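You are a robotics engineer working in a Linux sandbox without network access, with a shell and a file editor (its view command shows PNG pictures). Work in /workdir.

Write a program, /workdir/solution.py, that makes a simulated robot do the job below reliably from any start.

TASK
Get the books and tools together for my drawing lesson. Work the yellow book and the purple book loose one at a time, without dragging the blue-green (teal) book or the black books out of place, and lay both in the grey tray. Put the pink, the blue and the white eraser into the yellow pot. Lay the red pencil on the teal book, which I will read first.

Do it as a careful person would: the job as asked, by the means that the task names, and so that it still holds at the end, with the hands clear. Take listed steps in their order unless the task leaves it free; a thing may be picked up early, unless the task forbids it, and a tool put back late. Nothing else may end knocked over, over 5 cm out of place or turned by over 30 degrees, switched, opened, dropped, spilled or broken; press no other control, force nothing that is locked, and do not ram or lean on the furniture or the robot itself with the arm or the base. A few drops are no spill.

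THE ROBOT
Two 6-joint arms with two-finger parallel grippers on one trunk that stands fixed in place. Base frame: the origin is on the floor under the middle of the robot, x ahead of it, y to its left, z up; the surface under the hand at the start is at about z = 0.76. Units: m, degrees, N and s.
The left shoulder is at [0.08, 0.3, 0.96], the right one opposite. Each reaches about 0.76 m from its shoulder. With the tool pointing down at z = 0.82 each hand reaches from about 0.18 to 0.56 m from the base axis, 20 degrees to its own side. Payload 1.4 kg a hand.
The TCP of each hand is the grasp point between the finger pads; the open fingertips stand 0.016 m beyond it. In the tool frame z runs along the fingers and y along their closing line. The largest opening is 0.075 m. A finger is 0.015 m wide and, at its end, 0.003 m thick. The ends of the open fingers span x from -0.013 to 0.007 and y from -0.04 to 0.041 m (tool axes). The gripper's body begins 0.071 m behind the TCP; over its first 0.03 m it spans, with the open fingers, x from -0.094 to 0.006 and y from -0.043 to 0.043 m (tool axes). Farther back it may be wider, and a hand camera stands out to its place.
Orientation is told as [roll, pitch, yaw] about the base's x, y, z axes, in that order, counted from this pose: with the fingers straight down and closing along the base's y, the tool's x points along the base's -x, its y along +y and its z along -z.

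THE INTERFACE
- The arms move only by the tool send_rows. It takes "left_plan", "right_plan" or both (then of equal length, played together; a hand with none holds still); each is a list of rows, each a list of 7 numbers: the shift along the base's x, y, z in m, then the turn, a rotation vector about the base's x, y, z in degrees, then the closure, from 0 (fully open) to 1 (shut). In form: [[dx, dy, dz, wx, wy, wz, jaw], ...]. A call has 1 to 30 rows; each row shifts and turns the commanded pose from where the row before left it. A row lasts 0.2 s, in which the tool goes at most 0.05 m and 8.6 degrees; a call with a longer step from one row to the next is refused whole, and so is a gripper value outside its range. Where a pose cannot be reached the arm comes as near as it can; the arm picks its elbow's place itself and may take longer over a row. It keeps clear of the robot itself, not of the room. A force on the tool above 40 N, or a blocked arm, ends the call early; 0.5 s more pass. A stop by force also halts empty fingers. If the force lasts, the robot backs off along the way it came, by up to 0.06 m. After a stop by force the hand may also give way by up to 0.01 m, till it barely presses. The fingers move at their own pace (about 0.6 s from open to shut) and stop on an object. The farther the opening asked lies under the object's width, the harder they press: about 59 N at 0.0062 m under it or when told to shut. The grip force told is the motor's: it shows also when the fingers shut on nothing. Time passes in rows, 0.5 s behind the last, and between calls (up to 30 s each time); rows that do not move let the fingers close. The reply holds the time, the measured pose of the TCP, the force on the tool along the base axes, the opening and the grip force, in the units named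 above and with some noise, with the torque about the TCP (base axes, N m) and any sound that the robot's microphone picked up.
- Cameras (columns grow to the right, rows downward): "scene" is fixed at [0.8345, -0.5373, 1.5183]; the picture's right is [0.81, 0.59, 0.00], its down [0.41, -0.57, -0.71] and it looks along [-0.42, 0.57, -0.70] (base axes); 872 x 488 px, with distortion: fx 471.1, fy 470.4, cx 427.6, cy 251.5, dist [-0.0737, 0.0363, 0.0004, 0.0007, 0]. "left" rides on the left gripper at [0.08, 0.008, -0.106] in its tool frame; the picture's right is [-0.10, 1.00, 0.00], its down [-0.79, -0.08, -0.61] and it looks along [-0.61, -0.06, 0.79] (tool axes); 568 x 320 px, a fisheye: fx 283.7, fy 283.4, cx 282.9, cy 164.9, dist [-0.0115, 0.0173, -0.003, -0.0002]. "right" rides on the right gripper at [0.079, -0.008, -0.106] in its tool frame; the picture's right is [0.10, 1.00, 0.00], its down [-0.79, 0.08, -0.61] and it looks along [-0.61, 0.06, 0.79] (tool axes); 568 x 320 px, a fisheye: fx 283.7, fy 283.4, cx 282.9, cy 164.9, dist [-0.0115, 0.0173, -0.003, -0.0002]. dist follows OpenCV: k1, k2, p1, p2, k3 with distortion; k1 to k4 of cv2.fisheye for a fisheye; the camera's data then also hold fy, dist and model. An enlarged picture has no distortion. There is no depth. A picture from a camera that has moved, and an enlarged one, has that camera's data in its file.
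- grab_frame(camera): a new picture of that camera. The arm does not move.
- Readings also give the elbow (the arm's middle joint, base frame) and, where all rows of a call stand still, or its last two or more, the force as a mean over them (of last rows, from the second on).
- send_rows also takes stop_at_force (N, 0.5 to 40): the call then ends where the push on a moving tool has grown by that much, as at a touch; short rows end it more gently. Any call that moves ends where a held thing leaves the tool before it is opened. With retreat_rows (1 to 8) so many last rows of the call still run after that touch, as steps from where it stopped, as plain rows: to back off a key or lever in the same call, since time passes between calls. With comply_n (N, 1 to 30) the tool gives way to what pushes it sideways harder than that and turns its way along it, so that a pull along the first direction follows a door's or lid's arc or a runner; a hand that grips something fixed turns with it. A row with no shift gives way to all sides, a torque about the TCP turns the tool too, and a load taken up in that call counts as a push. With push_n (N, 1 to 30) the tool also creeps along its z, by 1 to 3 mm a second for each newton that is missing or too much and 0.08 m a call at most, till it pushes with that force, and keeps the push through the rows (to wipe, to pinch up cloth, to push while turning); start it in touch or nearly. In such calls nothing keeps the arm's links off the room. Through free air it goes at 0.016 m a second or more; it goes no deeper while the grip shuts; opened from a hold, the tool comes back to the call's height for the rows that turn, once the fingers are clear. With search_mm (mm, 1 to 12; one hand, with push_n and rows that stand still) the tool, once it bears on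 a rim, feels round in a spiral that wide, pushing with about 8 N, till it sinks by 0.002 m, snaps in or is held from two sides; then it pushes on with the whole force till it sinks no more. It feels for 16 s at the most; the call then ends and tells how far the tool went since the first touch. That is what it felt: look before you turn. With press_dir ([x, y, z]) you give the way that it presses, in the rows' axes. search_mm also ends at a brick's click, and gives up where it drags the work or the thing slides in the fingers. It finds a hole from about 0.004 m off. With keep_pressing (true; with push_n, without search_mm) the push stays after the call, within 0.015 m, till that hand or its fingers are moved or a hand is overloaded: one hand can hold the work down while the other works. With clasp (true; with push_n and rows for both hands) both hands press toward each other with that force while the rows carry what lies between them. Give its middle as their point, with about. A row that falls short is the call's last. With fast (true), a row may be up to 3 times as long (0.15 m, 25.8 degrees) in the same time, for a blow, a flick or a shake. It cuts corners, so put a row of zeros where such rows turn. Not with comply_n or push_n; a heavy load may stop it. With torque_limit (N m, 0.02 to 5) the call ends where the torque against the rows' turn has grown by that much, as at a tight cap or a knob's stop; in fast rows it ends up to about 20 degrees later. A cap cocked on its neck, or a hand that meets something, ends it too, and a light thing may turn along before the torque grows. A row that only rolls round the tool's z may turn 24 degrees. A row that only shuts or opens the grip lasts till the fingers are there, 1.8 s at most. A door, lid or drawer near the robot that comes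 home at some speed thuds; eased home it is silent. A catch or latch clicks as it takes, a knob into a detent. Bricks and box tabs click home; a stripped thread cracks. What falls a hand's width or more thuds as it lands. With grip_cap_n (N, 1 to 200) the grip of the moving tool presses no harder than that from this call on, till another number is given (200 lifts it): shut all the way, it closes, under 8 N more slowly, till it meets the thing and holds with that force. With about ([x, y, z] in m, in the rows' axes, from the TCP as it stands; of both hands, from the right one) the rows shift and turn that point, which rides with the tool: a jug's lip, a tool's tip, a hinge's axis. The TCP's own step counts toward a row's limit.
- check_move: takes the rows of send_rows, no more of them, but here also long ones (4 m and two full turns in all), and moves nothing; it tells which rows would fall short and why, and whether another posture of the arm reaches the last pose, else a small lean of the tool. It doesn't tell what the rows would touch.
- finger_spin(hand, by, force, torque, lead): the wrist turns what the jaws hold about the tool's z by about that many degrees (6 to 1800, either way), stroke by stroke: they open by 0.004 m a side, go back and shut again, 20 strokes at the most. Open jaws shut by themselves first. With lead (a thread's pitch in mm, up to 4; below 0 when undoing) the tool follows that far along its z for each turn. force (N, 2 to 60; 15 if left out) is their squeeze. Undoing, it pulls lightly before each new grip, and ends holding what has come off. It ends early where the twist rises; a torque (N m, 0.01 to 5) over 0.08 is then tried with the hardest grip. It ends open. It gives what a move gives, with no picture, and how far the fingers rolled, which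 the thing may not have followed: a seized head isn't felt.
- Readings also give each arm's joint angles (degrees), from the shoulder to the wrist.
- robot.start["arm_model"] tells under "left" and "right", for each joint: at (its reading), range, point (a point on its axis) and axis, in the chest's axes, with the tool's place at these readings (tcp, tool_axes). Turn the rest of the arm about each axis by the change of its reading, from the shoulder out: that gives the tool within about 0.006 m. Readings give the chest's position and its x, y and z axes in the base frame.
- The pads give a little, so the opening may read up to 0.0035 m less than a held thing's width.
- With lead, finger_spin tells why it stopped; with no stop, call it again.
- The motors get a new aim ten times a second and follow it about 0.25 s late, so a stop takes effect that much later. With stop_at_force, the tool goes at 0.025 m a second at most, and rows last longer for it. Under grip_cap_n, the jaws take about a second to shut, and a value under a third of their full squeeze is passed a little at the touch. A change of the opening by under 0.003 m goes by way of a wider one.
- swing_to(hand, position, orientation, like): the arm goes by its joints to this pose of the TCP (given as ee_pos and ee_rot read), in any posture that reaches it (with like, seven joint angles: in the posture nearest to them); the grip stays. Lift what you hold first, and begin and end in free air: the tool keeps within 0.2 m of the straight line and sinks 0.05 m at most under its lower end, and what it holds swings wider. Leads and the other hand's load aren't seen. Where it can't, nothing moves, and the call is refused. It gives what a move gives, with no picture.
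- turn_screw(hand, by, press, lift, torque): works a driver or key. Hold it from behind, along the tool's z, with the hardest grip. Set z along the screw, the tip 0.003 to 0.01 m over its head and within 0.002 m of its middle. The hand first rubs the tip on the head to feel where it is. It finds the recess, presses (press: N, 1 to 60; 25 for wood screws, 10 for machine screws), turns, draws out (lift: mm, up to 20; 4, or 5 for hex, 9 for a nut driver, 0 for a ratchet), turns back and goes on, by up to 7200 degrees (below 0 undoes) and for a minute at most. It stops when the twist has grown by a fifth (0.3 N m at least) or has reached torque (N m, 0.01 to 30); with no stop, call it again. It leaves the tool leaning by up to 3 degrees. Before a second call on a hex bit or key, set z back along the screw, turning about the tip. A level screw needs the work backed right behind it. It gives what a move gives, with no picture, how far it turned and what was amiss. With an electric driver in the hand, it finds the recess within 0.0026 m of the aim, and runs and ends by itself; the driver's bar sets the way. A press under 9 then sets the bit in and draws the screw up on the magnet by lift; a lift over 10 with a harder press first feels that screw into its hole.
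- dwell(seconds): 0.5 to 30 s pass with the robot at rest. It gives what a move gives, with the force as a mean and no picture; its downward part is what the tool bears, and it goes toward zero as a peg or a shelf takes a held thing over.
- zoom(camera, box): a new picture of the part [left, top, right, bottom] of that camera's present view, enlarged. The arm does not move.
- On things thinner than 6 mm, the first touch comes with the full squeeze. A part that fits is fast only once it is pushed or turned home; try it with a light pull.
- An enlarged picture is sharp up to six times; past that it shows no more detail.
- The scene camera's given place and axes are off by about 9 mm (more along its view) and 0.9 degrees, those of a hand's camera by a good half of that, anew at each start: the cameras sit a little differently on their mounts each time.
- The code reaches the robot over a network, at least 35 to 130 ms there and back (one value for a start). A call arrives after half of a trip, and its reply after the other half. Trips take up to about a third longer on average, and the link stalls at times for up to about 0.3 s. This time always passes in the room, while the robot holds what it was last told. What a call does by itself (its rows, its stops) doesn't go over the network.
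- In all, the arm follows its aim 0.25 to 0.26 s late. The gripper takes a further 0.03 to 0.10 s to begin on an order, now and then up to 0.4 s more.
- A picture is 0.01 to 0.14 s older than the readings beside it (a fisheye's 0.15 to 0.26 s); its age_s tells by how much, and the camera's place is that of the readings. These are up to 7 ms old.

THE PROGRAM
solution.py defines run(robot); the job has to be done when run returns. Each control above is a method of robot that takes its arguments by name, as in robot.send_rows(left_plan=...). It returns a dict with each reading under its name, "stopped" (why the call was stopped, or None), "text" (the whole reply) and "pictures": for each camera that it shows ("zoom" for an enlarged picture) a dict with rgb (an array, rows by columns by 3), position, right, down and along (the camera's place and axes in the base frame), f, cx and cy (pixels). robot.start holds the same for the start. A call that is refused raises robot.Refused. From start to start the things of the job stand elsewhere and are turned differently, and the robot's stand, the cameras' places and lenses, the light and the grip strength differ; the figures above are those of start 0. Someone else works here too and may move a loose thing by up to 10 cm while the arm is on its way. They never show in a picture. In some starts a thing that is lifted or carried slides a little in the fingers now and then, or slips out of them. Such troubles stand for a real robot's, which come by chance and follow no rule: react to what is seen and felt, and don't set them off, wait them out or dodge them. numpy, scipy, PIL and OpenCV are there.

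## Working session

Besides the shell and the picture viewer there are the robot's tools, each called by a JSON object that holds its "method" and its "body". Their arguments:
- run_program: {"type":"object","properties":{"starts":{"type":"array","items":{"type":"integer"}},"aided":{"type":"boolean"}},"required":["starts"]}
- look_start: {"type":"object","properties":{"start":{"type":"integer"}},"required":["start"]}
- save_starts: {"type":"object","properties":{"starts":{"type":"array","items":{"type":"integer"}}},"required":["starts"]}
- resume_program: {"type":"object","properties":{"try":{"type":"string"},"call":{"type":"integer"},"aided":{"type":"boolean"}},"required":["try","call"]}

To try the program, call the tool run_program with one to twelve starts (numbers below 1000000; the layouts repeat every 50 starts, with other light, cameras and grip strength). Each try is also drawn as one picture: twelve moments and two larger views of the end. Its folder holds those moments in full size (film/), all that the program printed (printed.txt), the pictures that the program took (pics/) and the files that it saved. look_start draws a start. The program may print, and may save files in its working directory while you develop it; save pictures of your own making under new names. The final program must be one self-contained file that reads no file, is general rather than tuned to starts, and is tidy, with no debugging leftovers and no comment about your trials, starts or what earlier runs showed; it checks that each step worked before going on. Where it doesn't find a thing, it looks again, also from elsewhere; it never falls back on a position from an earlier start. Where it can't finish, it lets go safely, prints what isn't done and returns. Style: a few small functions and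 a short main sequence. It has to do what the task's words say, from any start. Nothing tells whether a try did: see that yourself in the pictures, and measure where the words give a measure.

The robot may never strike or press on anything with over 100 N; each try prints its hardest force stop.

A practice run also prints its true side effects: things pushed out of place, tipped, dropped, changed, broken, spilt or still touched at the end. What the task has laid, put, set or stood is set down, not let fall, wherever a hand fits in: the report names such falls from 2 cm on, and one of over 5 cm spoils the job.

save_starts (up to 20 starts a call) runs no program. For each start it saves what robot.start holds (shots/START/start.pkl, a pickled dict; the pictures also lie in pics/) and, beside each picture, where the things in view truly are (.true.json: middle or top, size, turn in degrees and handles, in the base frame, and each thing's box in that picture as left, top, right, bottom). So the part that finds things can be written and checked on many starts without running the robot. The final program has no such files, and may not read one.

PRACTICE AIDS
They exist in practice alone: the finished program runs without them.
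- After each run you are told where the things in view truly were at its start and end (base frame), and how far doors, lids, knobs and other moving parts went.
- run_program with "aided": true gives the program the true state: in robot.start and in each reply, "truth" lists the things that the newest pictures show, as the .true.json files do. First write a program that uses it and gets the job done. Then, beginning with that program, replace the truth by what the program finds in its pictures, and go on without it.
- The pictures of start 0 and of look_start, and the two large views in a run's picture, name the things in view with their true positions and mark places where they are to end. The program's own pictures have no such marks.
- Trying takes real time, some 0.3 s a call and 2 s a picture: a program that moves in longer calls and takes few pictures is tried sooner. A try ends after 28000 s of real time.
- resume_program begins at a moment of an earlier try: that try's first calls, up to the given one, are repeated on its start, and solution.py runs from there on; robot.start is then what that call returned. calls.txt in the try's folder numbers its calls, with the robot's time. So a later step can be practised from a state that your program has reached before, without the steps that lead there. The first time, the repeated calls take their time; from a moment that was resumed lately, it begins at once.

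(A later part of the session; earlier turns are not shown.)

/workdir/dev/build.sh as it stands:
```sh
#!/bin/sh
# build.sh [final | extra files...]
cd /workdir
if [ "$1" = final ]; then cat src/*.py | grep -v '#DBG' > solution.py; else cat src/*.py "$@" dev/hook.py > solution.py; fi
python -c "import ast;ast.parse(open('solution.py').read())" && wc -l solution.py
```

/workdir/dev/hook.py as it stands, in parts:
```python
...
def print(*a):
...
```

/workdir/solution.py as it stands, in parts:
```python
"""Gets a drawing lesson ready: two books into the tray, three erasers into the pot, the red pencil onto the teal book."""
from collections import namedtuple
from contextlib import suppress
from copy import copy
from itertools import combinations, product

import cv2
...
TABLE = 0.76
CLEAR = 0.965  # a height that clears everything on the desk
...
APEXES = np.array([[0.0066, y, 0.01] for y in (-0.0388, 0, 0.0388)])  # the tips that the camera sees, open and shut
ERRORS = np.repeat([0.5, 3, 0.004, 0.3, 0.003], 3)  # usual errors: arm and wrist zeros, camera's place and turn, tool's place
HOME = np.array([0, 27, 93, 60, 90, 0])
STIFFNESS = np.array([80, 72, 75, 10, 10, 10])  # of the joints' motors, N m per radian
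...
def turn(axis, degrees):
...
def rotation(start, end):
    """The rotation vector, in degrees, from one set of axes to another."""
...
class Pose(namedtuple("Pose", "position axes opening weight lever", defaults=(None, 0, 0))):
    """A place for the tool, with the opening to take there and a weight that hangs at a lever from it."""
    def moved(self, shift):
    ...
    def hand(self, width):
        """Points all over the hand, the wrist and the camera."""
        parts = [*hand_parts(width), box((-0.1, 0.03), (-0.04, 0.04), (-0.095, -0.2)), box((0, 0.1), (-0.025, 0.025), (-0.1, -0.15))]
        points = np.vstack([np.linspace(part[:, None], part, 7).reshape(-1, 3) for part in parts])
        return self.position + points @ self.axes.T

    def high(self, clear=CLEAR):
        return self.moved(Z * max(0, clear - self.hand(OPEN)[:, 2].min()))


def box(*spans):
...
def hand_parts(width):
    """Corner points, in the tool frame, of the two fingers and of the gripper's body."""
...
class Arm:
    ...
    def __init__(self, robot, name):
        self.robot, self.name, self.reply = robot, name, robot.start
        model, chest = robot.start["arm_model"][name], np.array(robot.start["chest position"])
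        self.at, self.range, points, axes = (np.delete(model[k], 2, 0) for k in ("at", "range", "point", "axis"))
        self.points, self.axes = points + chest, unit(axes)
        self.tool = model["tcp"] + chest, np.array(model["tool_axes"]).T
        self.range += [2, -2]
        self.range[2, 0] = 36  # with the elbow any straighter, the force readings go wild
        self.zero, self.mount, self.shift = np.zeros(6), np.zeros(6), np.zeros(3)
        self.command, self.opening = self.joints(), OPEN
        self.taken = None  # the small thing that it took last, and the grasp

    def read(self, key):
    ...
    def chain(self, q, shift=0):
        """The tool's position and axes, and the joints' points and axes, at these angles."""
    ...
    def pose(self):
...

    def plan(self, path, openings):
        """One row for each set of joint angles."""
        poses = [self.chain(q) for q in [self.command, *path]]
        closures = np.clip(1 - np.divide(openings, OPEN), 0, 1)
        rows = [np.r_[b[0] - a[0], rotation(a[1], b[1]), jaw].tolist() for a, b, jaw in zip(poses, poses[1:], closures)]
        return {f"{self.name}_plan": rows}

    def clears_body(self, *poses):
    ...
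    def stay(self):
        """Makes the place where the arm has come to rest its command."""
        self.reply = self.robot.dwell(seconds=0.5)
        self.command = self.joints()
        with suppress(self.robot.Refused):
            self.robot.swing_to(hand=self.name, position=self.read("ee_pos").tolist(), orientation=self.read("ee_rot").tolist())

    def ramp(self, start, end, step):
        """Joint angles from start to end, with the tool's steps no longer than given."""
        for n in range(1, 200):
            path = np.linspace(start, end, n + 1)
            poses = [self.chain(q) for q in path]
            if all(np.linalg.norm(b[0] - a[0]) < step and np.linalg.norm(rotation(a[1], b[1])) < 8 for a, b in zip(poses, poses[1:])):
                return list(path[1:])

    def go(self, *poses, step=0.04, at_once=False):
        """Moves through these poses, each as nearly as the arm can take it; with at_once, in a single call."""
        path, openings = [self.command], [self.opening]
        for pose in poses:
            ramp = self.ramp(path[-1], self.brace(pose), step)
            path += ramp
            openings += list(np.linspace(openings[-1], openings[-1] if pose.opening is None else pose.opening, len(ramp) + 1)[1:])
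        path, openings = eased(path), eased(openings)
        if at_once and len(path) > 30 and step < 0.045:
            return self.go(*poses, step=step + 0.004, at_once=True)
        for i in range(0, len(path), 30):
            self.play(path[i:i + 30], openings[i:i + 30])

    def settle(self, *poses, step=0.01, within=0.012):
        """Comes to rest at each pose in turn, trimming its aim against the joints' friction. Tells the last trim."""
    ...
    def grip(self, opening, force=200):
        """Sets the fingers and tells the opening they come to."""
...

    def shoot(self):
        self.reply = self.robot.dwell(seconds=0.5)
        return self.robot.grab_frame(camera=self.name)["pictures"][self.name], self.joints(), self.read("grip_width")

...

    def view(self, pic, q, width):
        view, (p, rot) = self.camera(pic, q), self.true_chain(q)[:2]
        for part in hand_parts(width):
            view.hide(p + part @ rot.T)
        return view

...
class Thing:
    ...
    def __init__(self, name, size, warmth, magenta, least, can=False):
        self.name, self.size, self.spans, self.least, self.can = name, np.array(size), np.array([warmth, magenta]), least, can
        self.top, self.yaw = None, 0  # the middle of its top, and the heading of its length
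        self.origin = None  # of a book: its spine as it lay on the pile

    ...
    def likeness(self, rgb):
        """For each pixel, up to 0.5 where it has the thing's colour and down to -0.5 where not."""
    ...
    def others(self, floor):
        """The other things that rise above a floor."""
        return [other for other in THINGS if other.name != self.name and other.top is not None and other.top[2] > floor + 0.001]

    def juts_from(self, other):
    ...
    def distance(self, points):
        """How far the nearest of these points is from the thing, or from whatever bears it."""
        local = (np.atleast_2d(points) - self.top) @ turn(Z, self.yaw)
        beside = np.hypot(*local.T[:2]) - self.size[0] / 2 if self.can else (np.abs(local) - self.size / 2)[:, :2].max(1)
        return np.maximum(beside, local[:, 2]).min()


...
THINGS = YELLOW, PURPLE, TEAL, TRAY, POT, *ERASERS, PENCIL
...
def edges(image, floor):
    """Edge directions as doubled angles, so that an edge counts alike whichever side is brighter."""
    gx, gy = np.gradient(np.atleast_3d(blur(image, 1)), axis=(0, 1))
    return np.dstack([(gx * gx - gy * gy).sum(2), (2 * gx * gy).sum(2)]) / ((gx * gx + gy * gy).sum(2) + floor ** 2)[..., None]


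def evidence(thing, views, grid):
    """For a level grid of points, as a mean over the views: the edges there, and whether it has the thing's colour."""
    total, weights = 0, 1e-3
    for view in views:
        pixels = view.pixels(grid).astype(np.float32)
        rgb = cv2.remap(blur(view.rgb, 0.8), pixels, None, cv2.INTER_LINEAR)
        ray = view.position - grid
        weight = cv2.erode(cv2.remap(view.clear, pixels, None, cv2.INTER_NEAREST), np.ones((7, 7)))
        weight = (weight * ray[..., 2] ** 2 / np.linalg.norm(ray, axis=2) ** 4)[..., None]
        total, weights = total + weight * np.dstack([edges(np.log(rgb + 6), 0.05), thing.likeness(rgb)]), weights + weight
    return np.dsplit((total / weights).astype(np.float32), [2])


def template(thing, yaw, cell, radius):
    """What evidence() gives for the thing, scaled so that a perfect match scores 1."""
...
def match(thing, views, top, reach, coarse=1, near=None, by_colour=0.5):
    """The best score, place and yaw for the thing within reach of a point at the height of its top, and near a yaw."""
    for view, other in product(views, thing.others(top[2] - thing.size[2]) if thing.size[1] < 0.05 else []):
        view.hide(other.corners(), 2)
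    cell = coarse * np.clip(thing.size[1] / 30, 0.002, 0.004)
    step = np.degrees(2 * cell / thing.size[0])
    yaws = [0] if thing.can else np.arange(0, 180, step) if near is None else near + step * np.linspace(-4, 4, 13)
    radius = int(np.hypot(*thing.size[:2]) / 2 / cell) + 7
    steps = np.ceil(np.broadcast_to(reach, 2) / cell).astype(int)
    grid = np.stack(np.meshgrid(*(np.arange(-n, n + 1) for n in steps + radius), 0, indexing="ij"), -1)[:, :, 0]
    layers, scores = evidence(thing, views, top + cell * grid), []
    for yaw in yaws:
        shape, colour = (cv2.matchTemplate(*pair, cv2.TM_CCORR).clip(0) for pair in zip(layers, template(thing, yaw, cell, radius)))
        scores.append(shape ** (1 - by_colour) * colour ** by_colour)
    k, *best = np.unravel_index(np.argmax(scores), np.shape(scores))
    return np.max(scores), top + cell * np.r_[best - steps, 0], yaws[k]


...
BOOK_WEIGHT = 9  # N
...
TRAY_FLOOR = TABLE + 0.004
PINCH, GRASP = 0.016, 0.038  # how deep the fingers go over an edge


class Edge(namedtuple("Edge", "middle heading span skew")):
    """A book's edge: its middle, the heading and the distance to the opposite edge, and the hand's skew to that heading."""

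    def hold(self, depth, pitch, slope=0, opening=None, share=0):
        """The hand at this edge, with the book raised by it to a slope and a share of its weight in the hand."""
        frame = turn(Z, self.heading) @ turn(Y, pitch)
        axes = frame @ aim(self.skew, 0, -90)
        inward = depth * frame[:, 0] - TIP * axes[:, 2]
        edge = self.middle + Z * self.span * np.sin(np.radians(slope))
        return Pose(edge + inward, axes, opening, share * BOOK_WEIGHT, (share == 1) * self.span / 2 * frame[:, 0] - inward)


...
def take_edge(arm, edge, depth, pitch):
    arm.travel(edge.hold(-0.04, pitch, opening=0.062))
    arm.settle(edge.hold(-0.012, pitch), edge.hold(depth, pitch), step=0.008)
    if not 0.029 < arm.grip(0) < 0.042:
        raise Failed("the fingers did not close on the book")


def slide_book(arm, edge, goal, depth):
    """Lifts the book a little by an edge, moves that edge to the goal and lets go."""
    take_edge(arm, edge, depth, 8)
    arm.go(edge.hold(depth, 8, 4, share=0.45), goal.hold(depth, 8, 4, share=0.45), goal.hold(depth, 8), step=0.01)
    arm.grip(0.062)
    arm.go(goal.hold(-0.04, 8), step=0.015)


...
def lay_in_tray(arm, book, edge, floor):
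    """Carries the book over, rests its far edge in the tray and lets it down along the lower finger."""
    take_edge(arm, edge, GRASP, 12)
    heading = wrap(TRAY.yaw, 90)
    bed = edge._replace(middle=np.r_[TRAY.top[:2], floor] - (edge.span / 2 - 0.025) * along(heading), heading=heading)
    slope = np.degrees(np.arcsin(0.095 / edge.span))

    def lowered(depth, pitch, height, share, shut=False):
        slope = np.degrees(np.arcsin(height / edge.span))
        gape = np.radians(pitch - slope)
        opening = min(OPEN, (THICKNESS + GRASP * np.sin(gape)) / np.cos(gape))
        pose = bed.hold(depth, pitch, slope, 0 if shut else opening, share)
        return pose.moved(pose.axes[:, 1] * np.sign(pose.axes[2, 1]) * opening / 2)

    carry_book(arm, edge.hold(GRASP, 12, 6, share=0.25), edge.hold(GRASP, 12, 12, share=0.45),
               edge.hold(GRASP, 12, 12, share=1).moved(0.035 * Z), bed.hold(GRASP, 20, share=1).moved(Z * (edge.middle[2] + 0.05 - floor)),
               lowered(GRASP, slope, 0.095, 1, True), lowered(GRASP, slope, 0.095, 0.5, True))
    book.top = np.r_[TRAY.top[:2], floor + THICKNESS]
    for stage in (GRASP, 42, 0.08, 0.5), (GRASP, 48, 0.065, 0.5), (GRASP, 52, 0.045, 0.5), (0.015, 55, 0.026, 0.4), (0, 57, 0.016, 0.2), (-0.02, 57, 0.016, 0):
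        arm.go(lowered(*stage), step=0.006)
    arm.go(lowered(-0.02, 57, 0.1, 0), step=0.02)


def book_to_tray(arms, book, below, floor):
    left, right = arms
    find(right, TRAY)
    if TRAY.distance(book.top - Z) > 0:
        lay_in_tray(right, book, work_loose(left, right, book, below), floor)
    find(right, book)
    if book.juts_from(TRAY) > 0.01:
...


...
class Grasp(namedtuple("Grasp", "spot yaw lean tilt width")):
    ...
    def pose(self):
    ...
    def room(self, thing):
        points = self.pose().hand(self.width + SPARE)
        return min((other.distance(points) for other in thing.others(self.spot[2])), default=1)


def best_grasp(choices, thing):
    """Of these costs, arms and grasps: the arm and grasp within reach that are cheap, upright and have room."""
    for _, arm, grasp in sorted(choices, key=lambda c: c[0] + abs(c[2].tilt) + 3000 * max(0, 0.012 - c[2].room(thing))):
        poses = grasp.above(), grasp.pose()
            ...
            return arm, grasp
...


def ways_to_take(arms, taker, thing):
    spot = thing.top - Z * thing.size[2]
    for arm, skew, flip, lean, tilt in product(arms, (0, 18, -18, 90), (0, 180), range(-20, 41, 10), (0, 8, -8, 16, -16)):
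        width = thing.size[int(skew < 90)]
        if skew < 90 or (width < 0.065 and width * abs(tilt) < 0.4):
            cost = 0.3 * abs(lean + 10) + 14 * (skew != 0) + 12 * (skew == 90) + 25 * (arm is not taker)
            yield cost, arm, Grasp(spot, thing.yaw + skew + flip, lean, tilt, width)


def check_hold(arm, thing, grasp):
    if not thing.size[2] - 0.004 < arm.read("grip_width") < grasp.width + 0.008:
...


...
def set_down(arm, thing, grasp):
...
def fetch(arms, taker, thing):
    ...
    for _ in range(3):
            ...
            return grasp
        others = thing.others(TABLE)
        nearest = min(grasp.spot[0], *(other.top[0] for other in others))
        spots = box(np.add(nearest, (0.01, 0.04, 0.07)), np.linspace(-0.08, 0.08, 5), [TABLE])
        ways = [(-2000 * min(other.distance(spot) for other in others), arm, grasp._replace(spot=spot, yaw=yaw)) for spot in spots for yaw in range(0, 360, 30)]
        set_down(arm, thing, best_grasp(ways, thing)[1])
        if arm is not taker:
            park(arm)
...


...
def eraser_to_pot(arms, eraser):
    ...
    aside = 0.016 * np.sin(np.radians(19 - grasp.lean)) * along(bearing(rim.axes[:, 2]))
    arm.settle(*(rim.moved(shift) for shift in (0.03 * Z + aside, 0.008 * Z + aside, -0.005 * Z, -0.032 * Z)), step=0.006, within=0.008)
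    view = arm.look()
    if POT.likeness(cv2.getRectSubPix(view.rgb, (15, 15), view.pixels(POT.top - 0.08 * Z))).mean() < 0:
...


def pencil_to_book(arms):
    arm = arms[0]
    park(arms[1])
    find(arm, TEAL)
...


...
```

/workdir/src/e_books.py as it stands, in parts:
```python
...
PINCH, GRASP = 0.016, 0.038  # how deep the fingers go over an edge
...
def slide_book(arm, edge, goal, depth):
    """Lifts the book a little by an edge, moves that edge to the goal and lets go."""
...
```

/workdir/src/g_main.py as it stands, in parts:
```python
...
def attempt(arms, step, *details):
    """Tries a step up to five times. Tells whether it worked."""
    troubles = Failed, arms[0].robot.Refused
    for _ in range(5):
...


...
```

```bash
cd /workdir; cp -r src /tmp/src_025; python - <<'E'
def sub(p,a,b):
    s=open(p).read(); assert s.count(a)==1,(p,a); open(p,'w').write(s.replace(a,b))
A,B,C,D,E,F,G=('src/%s.py'%n for n in 'a_base b_calib c_find d_look e_books f_small g_main'.split())
sub(A,'''"""Gets a drawing lesson ready: two books into the tray, three erasers into the pot, the red pencil onto the teal book."""
''','''"""Gets a drawing lesson ready: two books into the tray, three erasers into the pot, the red pencil onto the teal book.

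The arms first survey the desk with their hand cameras, which also calibrates them. Each step then looks for its
things anew, checks its result by sight or touch, and is tried again if it did not work.
"""
''')
sub(A,'''ERRORS = np.repeat([0.5, 3, 0.004, 0.3, 0.003], 3)  # usual errors: arm and wrist zeros, camera's place and turn, tool's place
''','''ERRORS = np.repeat([0.5, 3, 0.004, 0.3, 0.003], 3)  # of arm zeros, wrist zeros, camera's place and turn, tool's place
''')
sub(A,'''        parts = [*hand_parts(width), box((-0.1, 0.03), (-0.04, 0.04), (-0.095, -0.2)), box((0, 0.1), (-0.025, 0.025), (-0.1, -0.15))]
''','''        wrist, camera = box((-0.1, 0.03), (-0.04, 0.04), (-0.095, -0.2)), box((0, 0.1), (-0.025, 0.025), (-0.1, -0.15))
        parts = [*hand_parts(width), wrist, camera]
''')
sub(A,'''    def high(self, clear=CLEAR):
''','''    def high(self, clear=CLEAR):
        """This pose, raised till the whole hand is above a height."""
''')
sub(A,"# with the elbow any straighter, the force readings go wild","# a nearly straight elbow gives no sound force reading")
sub(A,'''        rows = [np.r_[b[0] - a[0], rotation(a[1], b[1]), jaw].tolist() for a, b, jaw in zip(poses, poses[1:], closures)]
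        return {f"{self.name}_plan": rows}
''','''        return {f"{self.name}_plan": np.c_[self.steps([self.command, *path]), closures].tolist()}
''')
sub(A,'''    def plan(self, path, openings):
        """One row for each set of joint angles."""
        poses = [self.chain(q) for q in [self.command, *path]]
''','''    def steps(self, path):
        """The tool's shift and turn from each set of joint angles to the next."""
        poses = [self.chain(q) for q in path]
        return np.array([np.r_[b[0] - a[0], rotation(a[1], b[1])] for a, b in zip(poses, poses[1:])])

    def plan(self, path, openings):
''')
sub(A,'''            poses = [self.chain(q) for q in path]
            if all(np.linalg.norm(b[0] - a[0]) < step and np.linalg.norm(rotation(a[1], b[1])) < 8 for a, b in zip(poses, poses[1:])):
''','''            if np.all(np.linalg.norm(self.steps(path).reshape(-1, 2, 3), axis=2) < [step, 8]):
''')
sub(A,'''            path += ramp
            openings += list(np.linspace(openings[-1], openings[-1] if pose.opening is None else pose.opening, len(ramp) + 1)[1:])
''','''            opening = openings[-1] if pose.opening is None else pose.opening
            path += ramp
            openings += list(np.linspace(openings[-1], opening, len(ramp) + 1)[1:])
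''')
sub(A,'''        with suppress(self.robot.Refused):
            self.robot.swing_to(hand=self.name, position=self.read("ee_pos").tolist(), orientation=self.read("ee_rot").tolist())
''','''        position, orientation = self.read("ee_pos").tolist(), self.read("ee_rot").tolist()
        with suppress(self.robot.Refused):
            self.robot.swing_to(hand=self.name, position=position, orientation=orientation)
''')
sub(A,'''    def shoot(self):
''','''    def shoot(self):
        """A picture taken at rest, with the joint angles and the opening."""
''')
sub(A,'''    def view(self, pic, q, width):
''','''    def view(self, pic, q, width):
        """The same, with the hand's own parts masked."""
''')
sub(C,'''        self.name, self.size, self.spans, self.least, self.can = name, np.array(size), np.array([warmth, magenta]), least, can
''','''        self.name, self.least, self.can = name, least, can
        self.size, self.spans = np.array(size), np.array([warmth, magenta])
''')
sub(C,'''        return [other for other in THINGS if other.name != self.name and other.top is not None and other.top[2] > floor + 0.001]
''','''        placed = [other for other in THINGS if other.name != self.name and other.top is not None]
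        return [other for other in placed if other.top[2] > floor + 0.001]
''')
sub(C,'''        local = (np.atleast_2d(points) - self.top) @ turn(Z, self.yaw)
        beside = np.hypot(*local.T[:2]) - self.size[0] / 2 if self.can else (np.abs(local) - self.size / 2)[:, :2].max(1)
''','''        local, half = (np.atleast_2d(points) - self.top) @ turn(Z, self.yaw), self.size / 2
        beside = np.hypot(*local.T[:2]) - half[0] if self.can else (np.abs(local) - half)[:, :2].max(1)
''')
sub(C,'''    return np.dstack([(gx * gx - gy * gy).sum(2), (2 * gx * gy).sum(2)]) / ((gx * gx + gy * gy).sum(2) + floor ** 2)[..., None]
''','''    strength = (gx * gx + gy * gy).sum(2, keepdims=True) + floor ** 2
    return np.dstack([(gx * gx - gy * gy).sum(2), (2 * gx * gy).sum(2)]) / strength
''')
sub(C,'''        total, weights = total + weight * np.dstack([edges(np.log(rgb + 6), 0.05), thing.likeness(rgb)]), weights + weight
''','''        total += weight * np.dstack([edges(np.log(rgb + 6), 0.05), thing.likeness(rgb)])
        weights += weight
''')
sub(C,'''        shape, colour = (cv2.matchTemplate(*pair, cv2.TM_CCORR).clip(0) for pair in zip(layers, template(thing, yaw, cell, radius)))
''','''        pairs = zip(layers, template(thing, yaw, cell, radius))
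        shape, colour = (cv2.matchTemplate(*pair, cv2.TM_CCORR).clip(0) for pair in pairs)
''')
sub(E,'''PINCH, GRASP = 0.016, 0.038  # how deep the fingers go over an edge
''','''PINCH, GRASP = 0.016, 0.038  # how deep the fingers go over an edge
WIDE = 0.062  # their opening round an edge
LOWERING = [  # the fingers' depth and pitch, the height of the book's near edge, and the share of its weight in hand
    (GRASP, 42, 0.08, 0.5), (GRASP, 48, 0.065, 0.5), (GRASP, 52, 0.045, 0.5),
    (0.015, 55, 0.026, 0.4), (0, 57, 0.016, 0.2), (-0.02, 57, 0.016, 0)]
''')
sub(E,"opening=0.062","opening=WIDE"); sub(E,"arm.grip(0.062)","arm.grip(WIDE)")
sub(E,'''        return Pose(edge + inward, axes, opening, share * BOOK_WEIGHT, (share == 1) * self.span / 2 * frame[:, 0] - inward)
''','''        lever = (share == 1) * self.span / 2 * frame[:, 0] - inward
        return Pose(edge + inward, axes, opening, share * BOOK_WEIGHT, lever)
''')
sub(E,'''               edge.hold(GRASP, 12, 12, share=1).moved(0.035 * Z), bed.hold''','''               edge.hold(GRASP, 12, 12, share=1).moved(0.035 * Z),
               bed.hold''')
sub(E,"    for stage in (GRASP, 42, 0.08, 0.5), (GRASP, 48, 0.065, 0.5), (GRASP, 52, 0.045, 0.5), (0.015, 55, 0.026, 0.4), (0, 57, 0.016, 0.2), (-0.02, 57, 0.016, 0):","    for stage in LOWERING:")
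sub(E,'''def book_to_tray(arms, book, below, floor):
''','''def book_to_tray(arms, book, below, floor):
    """Takes the book off the one below it and lays it in the tray, on a floor at this height."""
''')
sub(F,"3000 * max(0, 0.012 - c[2].room(thing))","45 * np.exp(-c[2].room(thing) / 0.006)")
sub(F,'''    for _, arm, grasp in sorted(choices, key=lambda c: c[0] + abs(c[2].tilt) + 45 * np.exp(-c[2].room(thing) / 0.006)):
''','''    for _, arm, grasp in sorted(choices, key=lambda choice: choice[0] + choice[2].awkwardness(thing)):
''')
sub(F,'''default=1)

''','''default=1)

    def awkwardness(self, thing):
        return abs(self.tilt) + 45 * np.exp(-self.room(thing) / 0.006)

''')
sub(F,'''def ways_to_take(arms, taker, thing):
    spot = thing.top - Z * thing.size[2]
    for arm, skew, flip, lean, tilt in product(arms, (0, 18, -18, 90), (0, 180), range(-20, 41, 10), (0, 8, -8, 16, -16)):
''','''def ways_to_take(arms, taker, thing):
    """Costs, arms and grasps. Cheapest is the taker's hand square across the thing's width."""
    spot = thing.top - Z * thing.size[2]
    angles = product((0, 18, -18, 90), (0, 180), range(-20, 41, 10), (0, 8, -8, 16, -16))
    for arm, (skew, flip, lean, tilt) in product(arms, angles):
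''')
sub(F,'''def check_hold(''','''def ways_to_shift(arm, thing, grasp):
    """Costs, arms and grasps at free spots between the arms, no nearer to the desk's edge than other things lie."""
    others = thing.others(TABLE)
    nearest = min(grasp.spot[0], *(other.top[0] for other in others))
    spots = box(np.add(nearest, (0.01, 0.04, 0.07)), np.linspace(-0.08, 0.08, 5), [TABLE])
    for spot, yaw in product(spots, range(0, 360, 30)):
        yield -2000 * min(other.distance(spot) for other in others), arm, grasp._replace(spot=spot, yaw=yaw)


def check_hold(''')
sub(F,'''        others = thing.others(TABLE)
        nearest = min(grasp.spot[0], *(other.top[0] for other in others))
        spots = box(np.add(nearest, (0.01, 0.04, 0.07)), np.linspace(-0.08, 0.08, 5), [TABLE])
        ways = [(-2000 * min(other.distance(spot) for other in others), arm, grasp._replace(spot=spot, yaw=yaw)) for spot in spots for yaw in range(0, 360, 30)]
        set_down(arm, thing, best_grasp(ways, thing)[1])
''','''        set_down(arm, thing, best_grasp(ways_to_shift(arm, thing, grasp), thing)[1])
''')
sub(F,'''    arm.settle(*(rim.moved(shift) for shift in (0.03 * Z + aside, 0.008 * Z + aside, -0.005 * Z, -0.032 * Z)), step=0.006, within=0.008)
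''','''    dip = 0.03 * Z + aside, 0.008 * Z + aside, -0.005 * Z, -0.032 * Z
    arm.settle(*map(rim.moved, dip), step=0.006, within=0.008)
''')
sub(F,'''def pencil_to_book(arms):
''','''def pencil_to_book(arms):
    """Lays the pencil on the middle of the teal book."""
''')
E
dev/build.sh final; awk 'length>120{print FNR": "length": "$0}' solution.py; python - <<'E'
import ast,re,builtins
s=open('/workdir/solution.py').read();t=ast.parse(s)
defs=[n.name for n in ast.walk(t) if isinstance(n,(ast.FunctionDef,ast.ClassDef))]+[n.id for n in ast.walk(t) if isinstance(n,ast.Name) and isinstance(n.ctx,ast.Store)]
print('unused',[d for d in set(defs) if len(re.findall(r'\b'+d+r'\b',s))<2])
known=set(defs)|set(dir(builtins))|{a.arg for a in ast.walk(t) if isinstance(a,ast.arg)}|{(a.asname or a.name) for a in ast.walk(t) if isinstance(a,ast.alias)}
print('undefined',{n.id for n in ast.walk(t) if isinstance(n,ast.Name)}-known)
E
grep -n "print\|open(\|truth" solution.py
```

```text
937 solution.py
331: 121:             good = cv2.findEssentialMat(a[:, :2] / a[:, 2:], b[:, :2] / b[:, 2:], np.eye(3), cv2.RANSAC, 0.999, 0.004)[1]
609: 124:     """A book's edge: its middle, the heading and the distance to the opposite edge, and the hand's skew to that heading."""
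674: 126:             slide_book(right, spine, spine._replace(middle=pile.middle + frame @ [-0.036, 0, 0], heading=pile.heading), PINCH)
unused ['run']
undefined {'trouble'}
914:            print("Trouble:", trouble)
937:    print("Not in its place:", ", ".join(undone) or "nothing")
```

```bash
cd /workdir; python - <<'E'
def sub(p,a,b):
    s=open(p).read(); assert s.count(a)==1,(p,a); open(p,'w').write(s.replace(a,b))
A,B,C,D,E,F,G=('src/%s.py'%n for n in 'a_base b_calib c_find d_look e_books f_small g_main'.split())
sub(B,'''            good = cv2.findEssentialMat(a[:, :2] / a[:, 2:], b[:, :2] / b[:, 2:], np.eye(3), cv2.RANSAC, 0.999, 0.004)[1]
''','''            flat = a[:, :2] / a[:, 2:], b[:, :2] / b[:, 2:]
            good = cv2.findEssentialMat(*flat, np.eye(3), cv2.RANSAC, 0.999, 0.004)[1]
''')
sub(E,"its middle, the heading and the distance to the opposite edge, and the hand's skew to that heading.","its middle, the heading and span to the opposite edge, and the hand's skew to that heading.")
sub(E,'''            slide_book(right, spine, spine._replace(middle=pile.middle + frame @ [-0.036, 0, 0], heading=pile.heading), PINCH)
''','''            drawn = spine._replace(middle=pile.middle + frame @ [-0.036, 0, 0], heading=pile.heading)
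            slide_book(right, spine, drawn, PINCH)
''')
sub(G,"troubles = Failed, arms[0].robot.Refused","troubles = Failed, arms[0].robot.Refused, cv2.error")
E
dev/build.sh final
```

```text
939 solution.py
```

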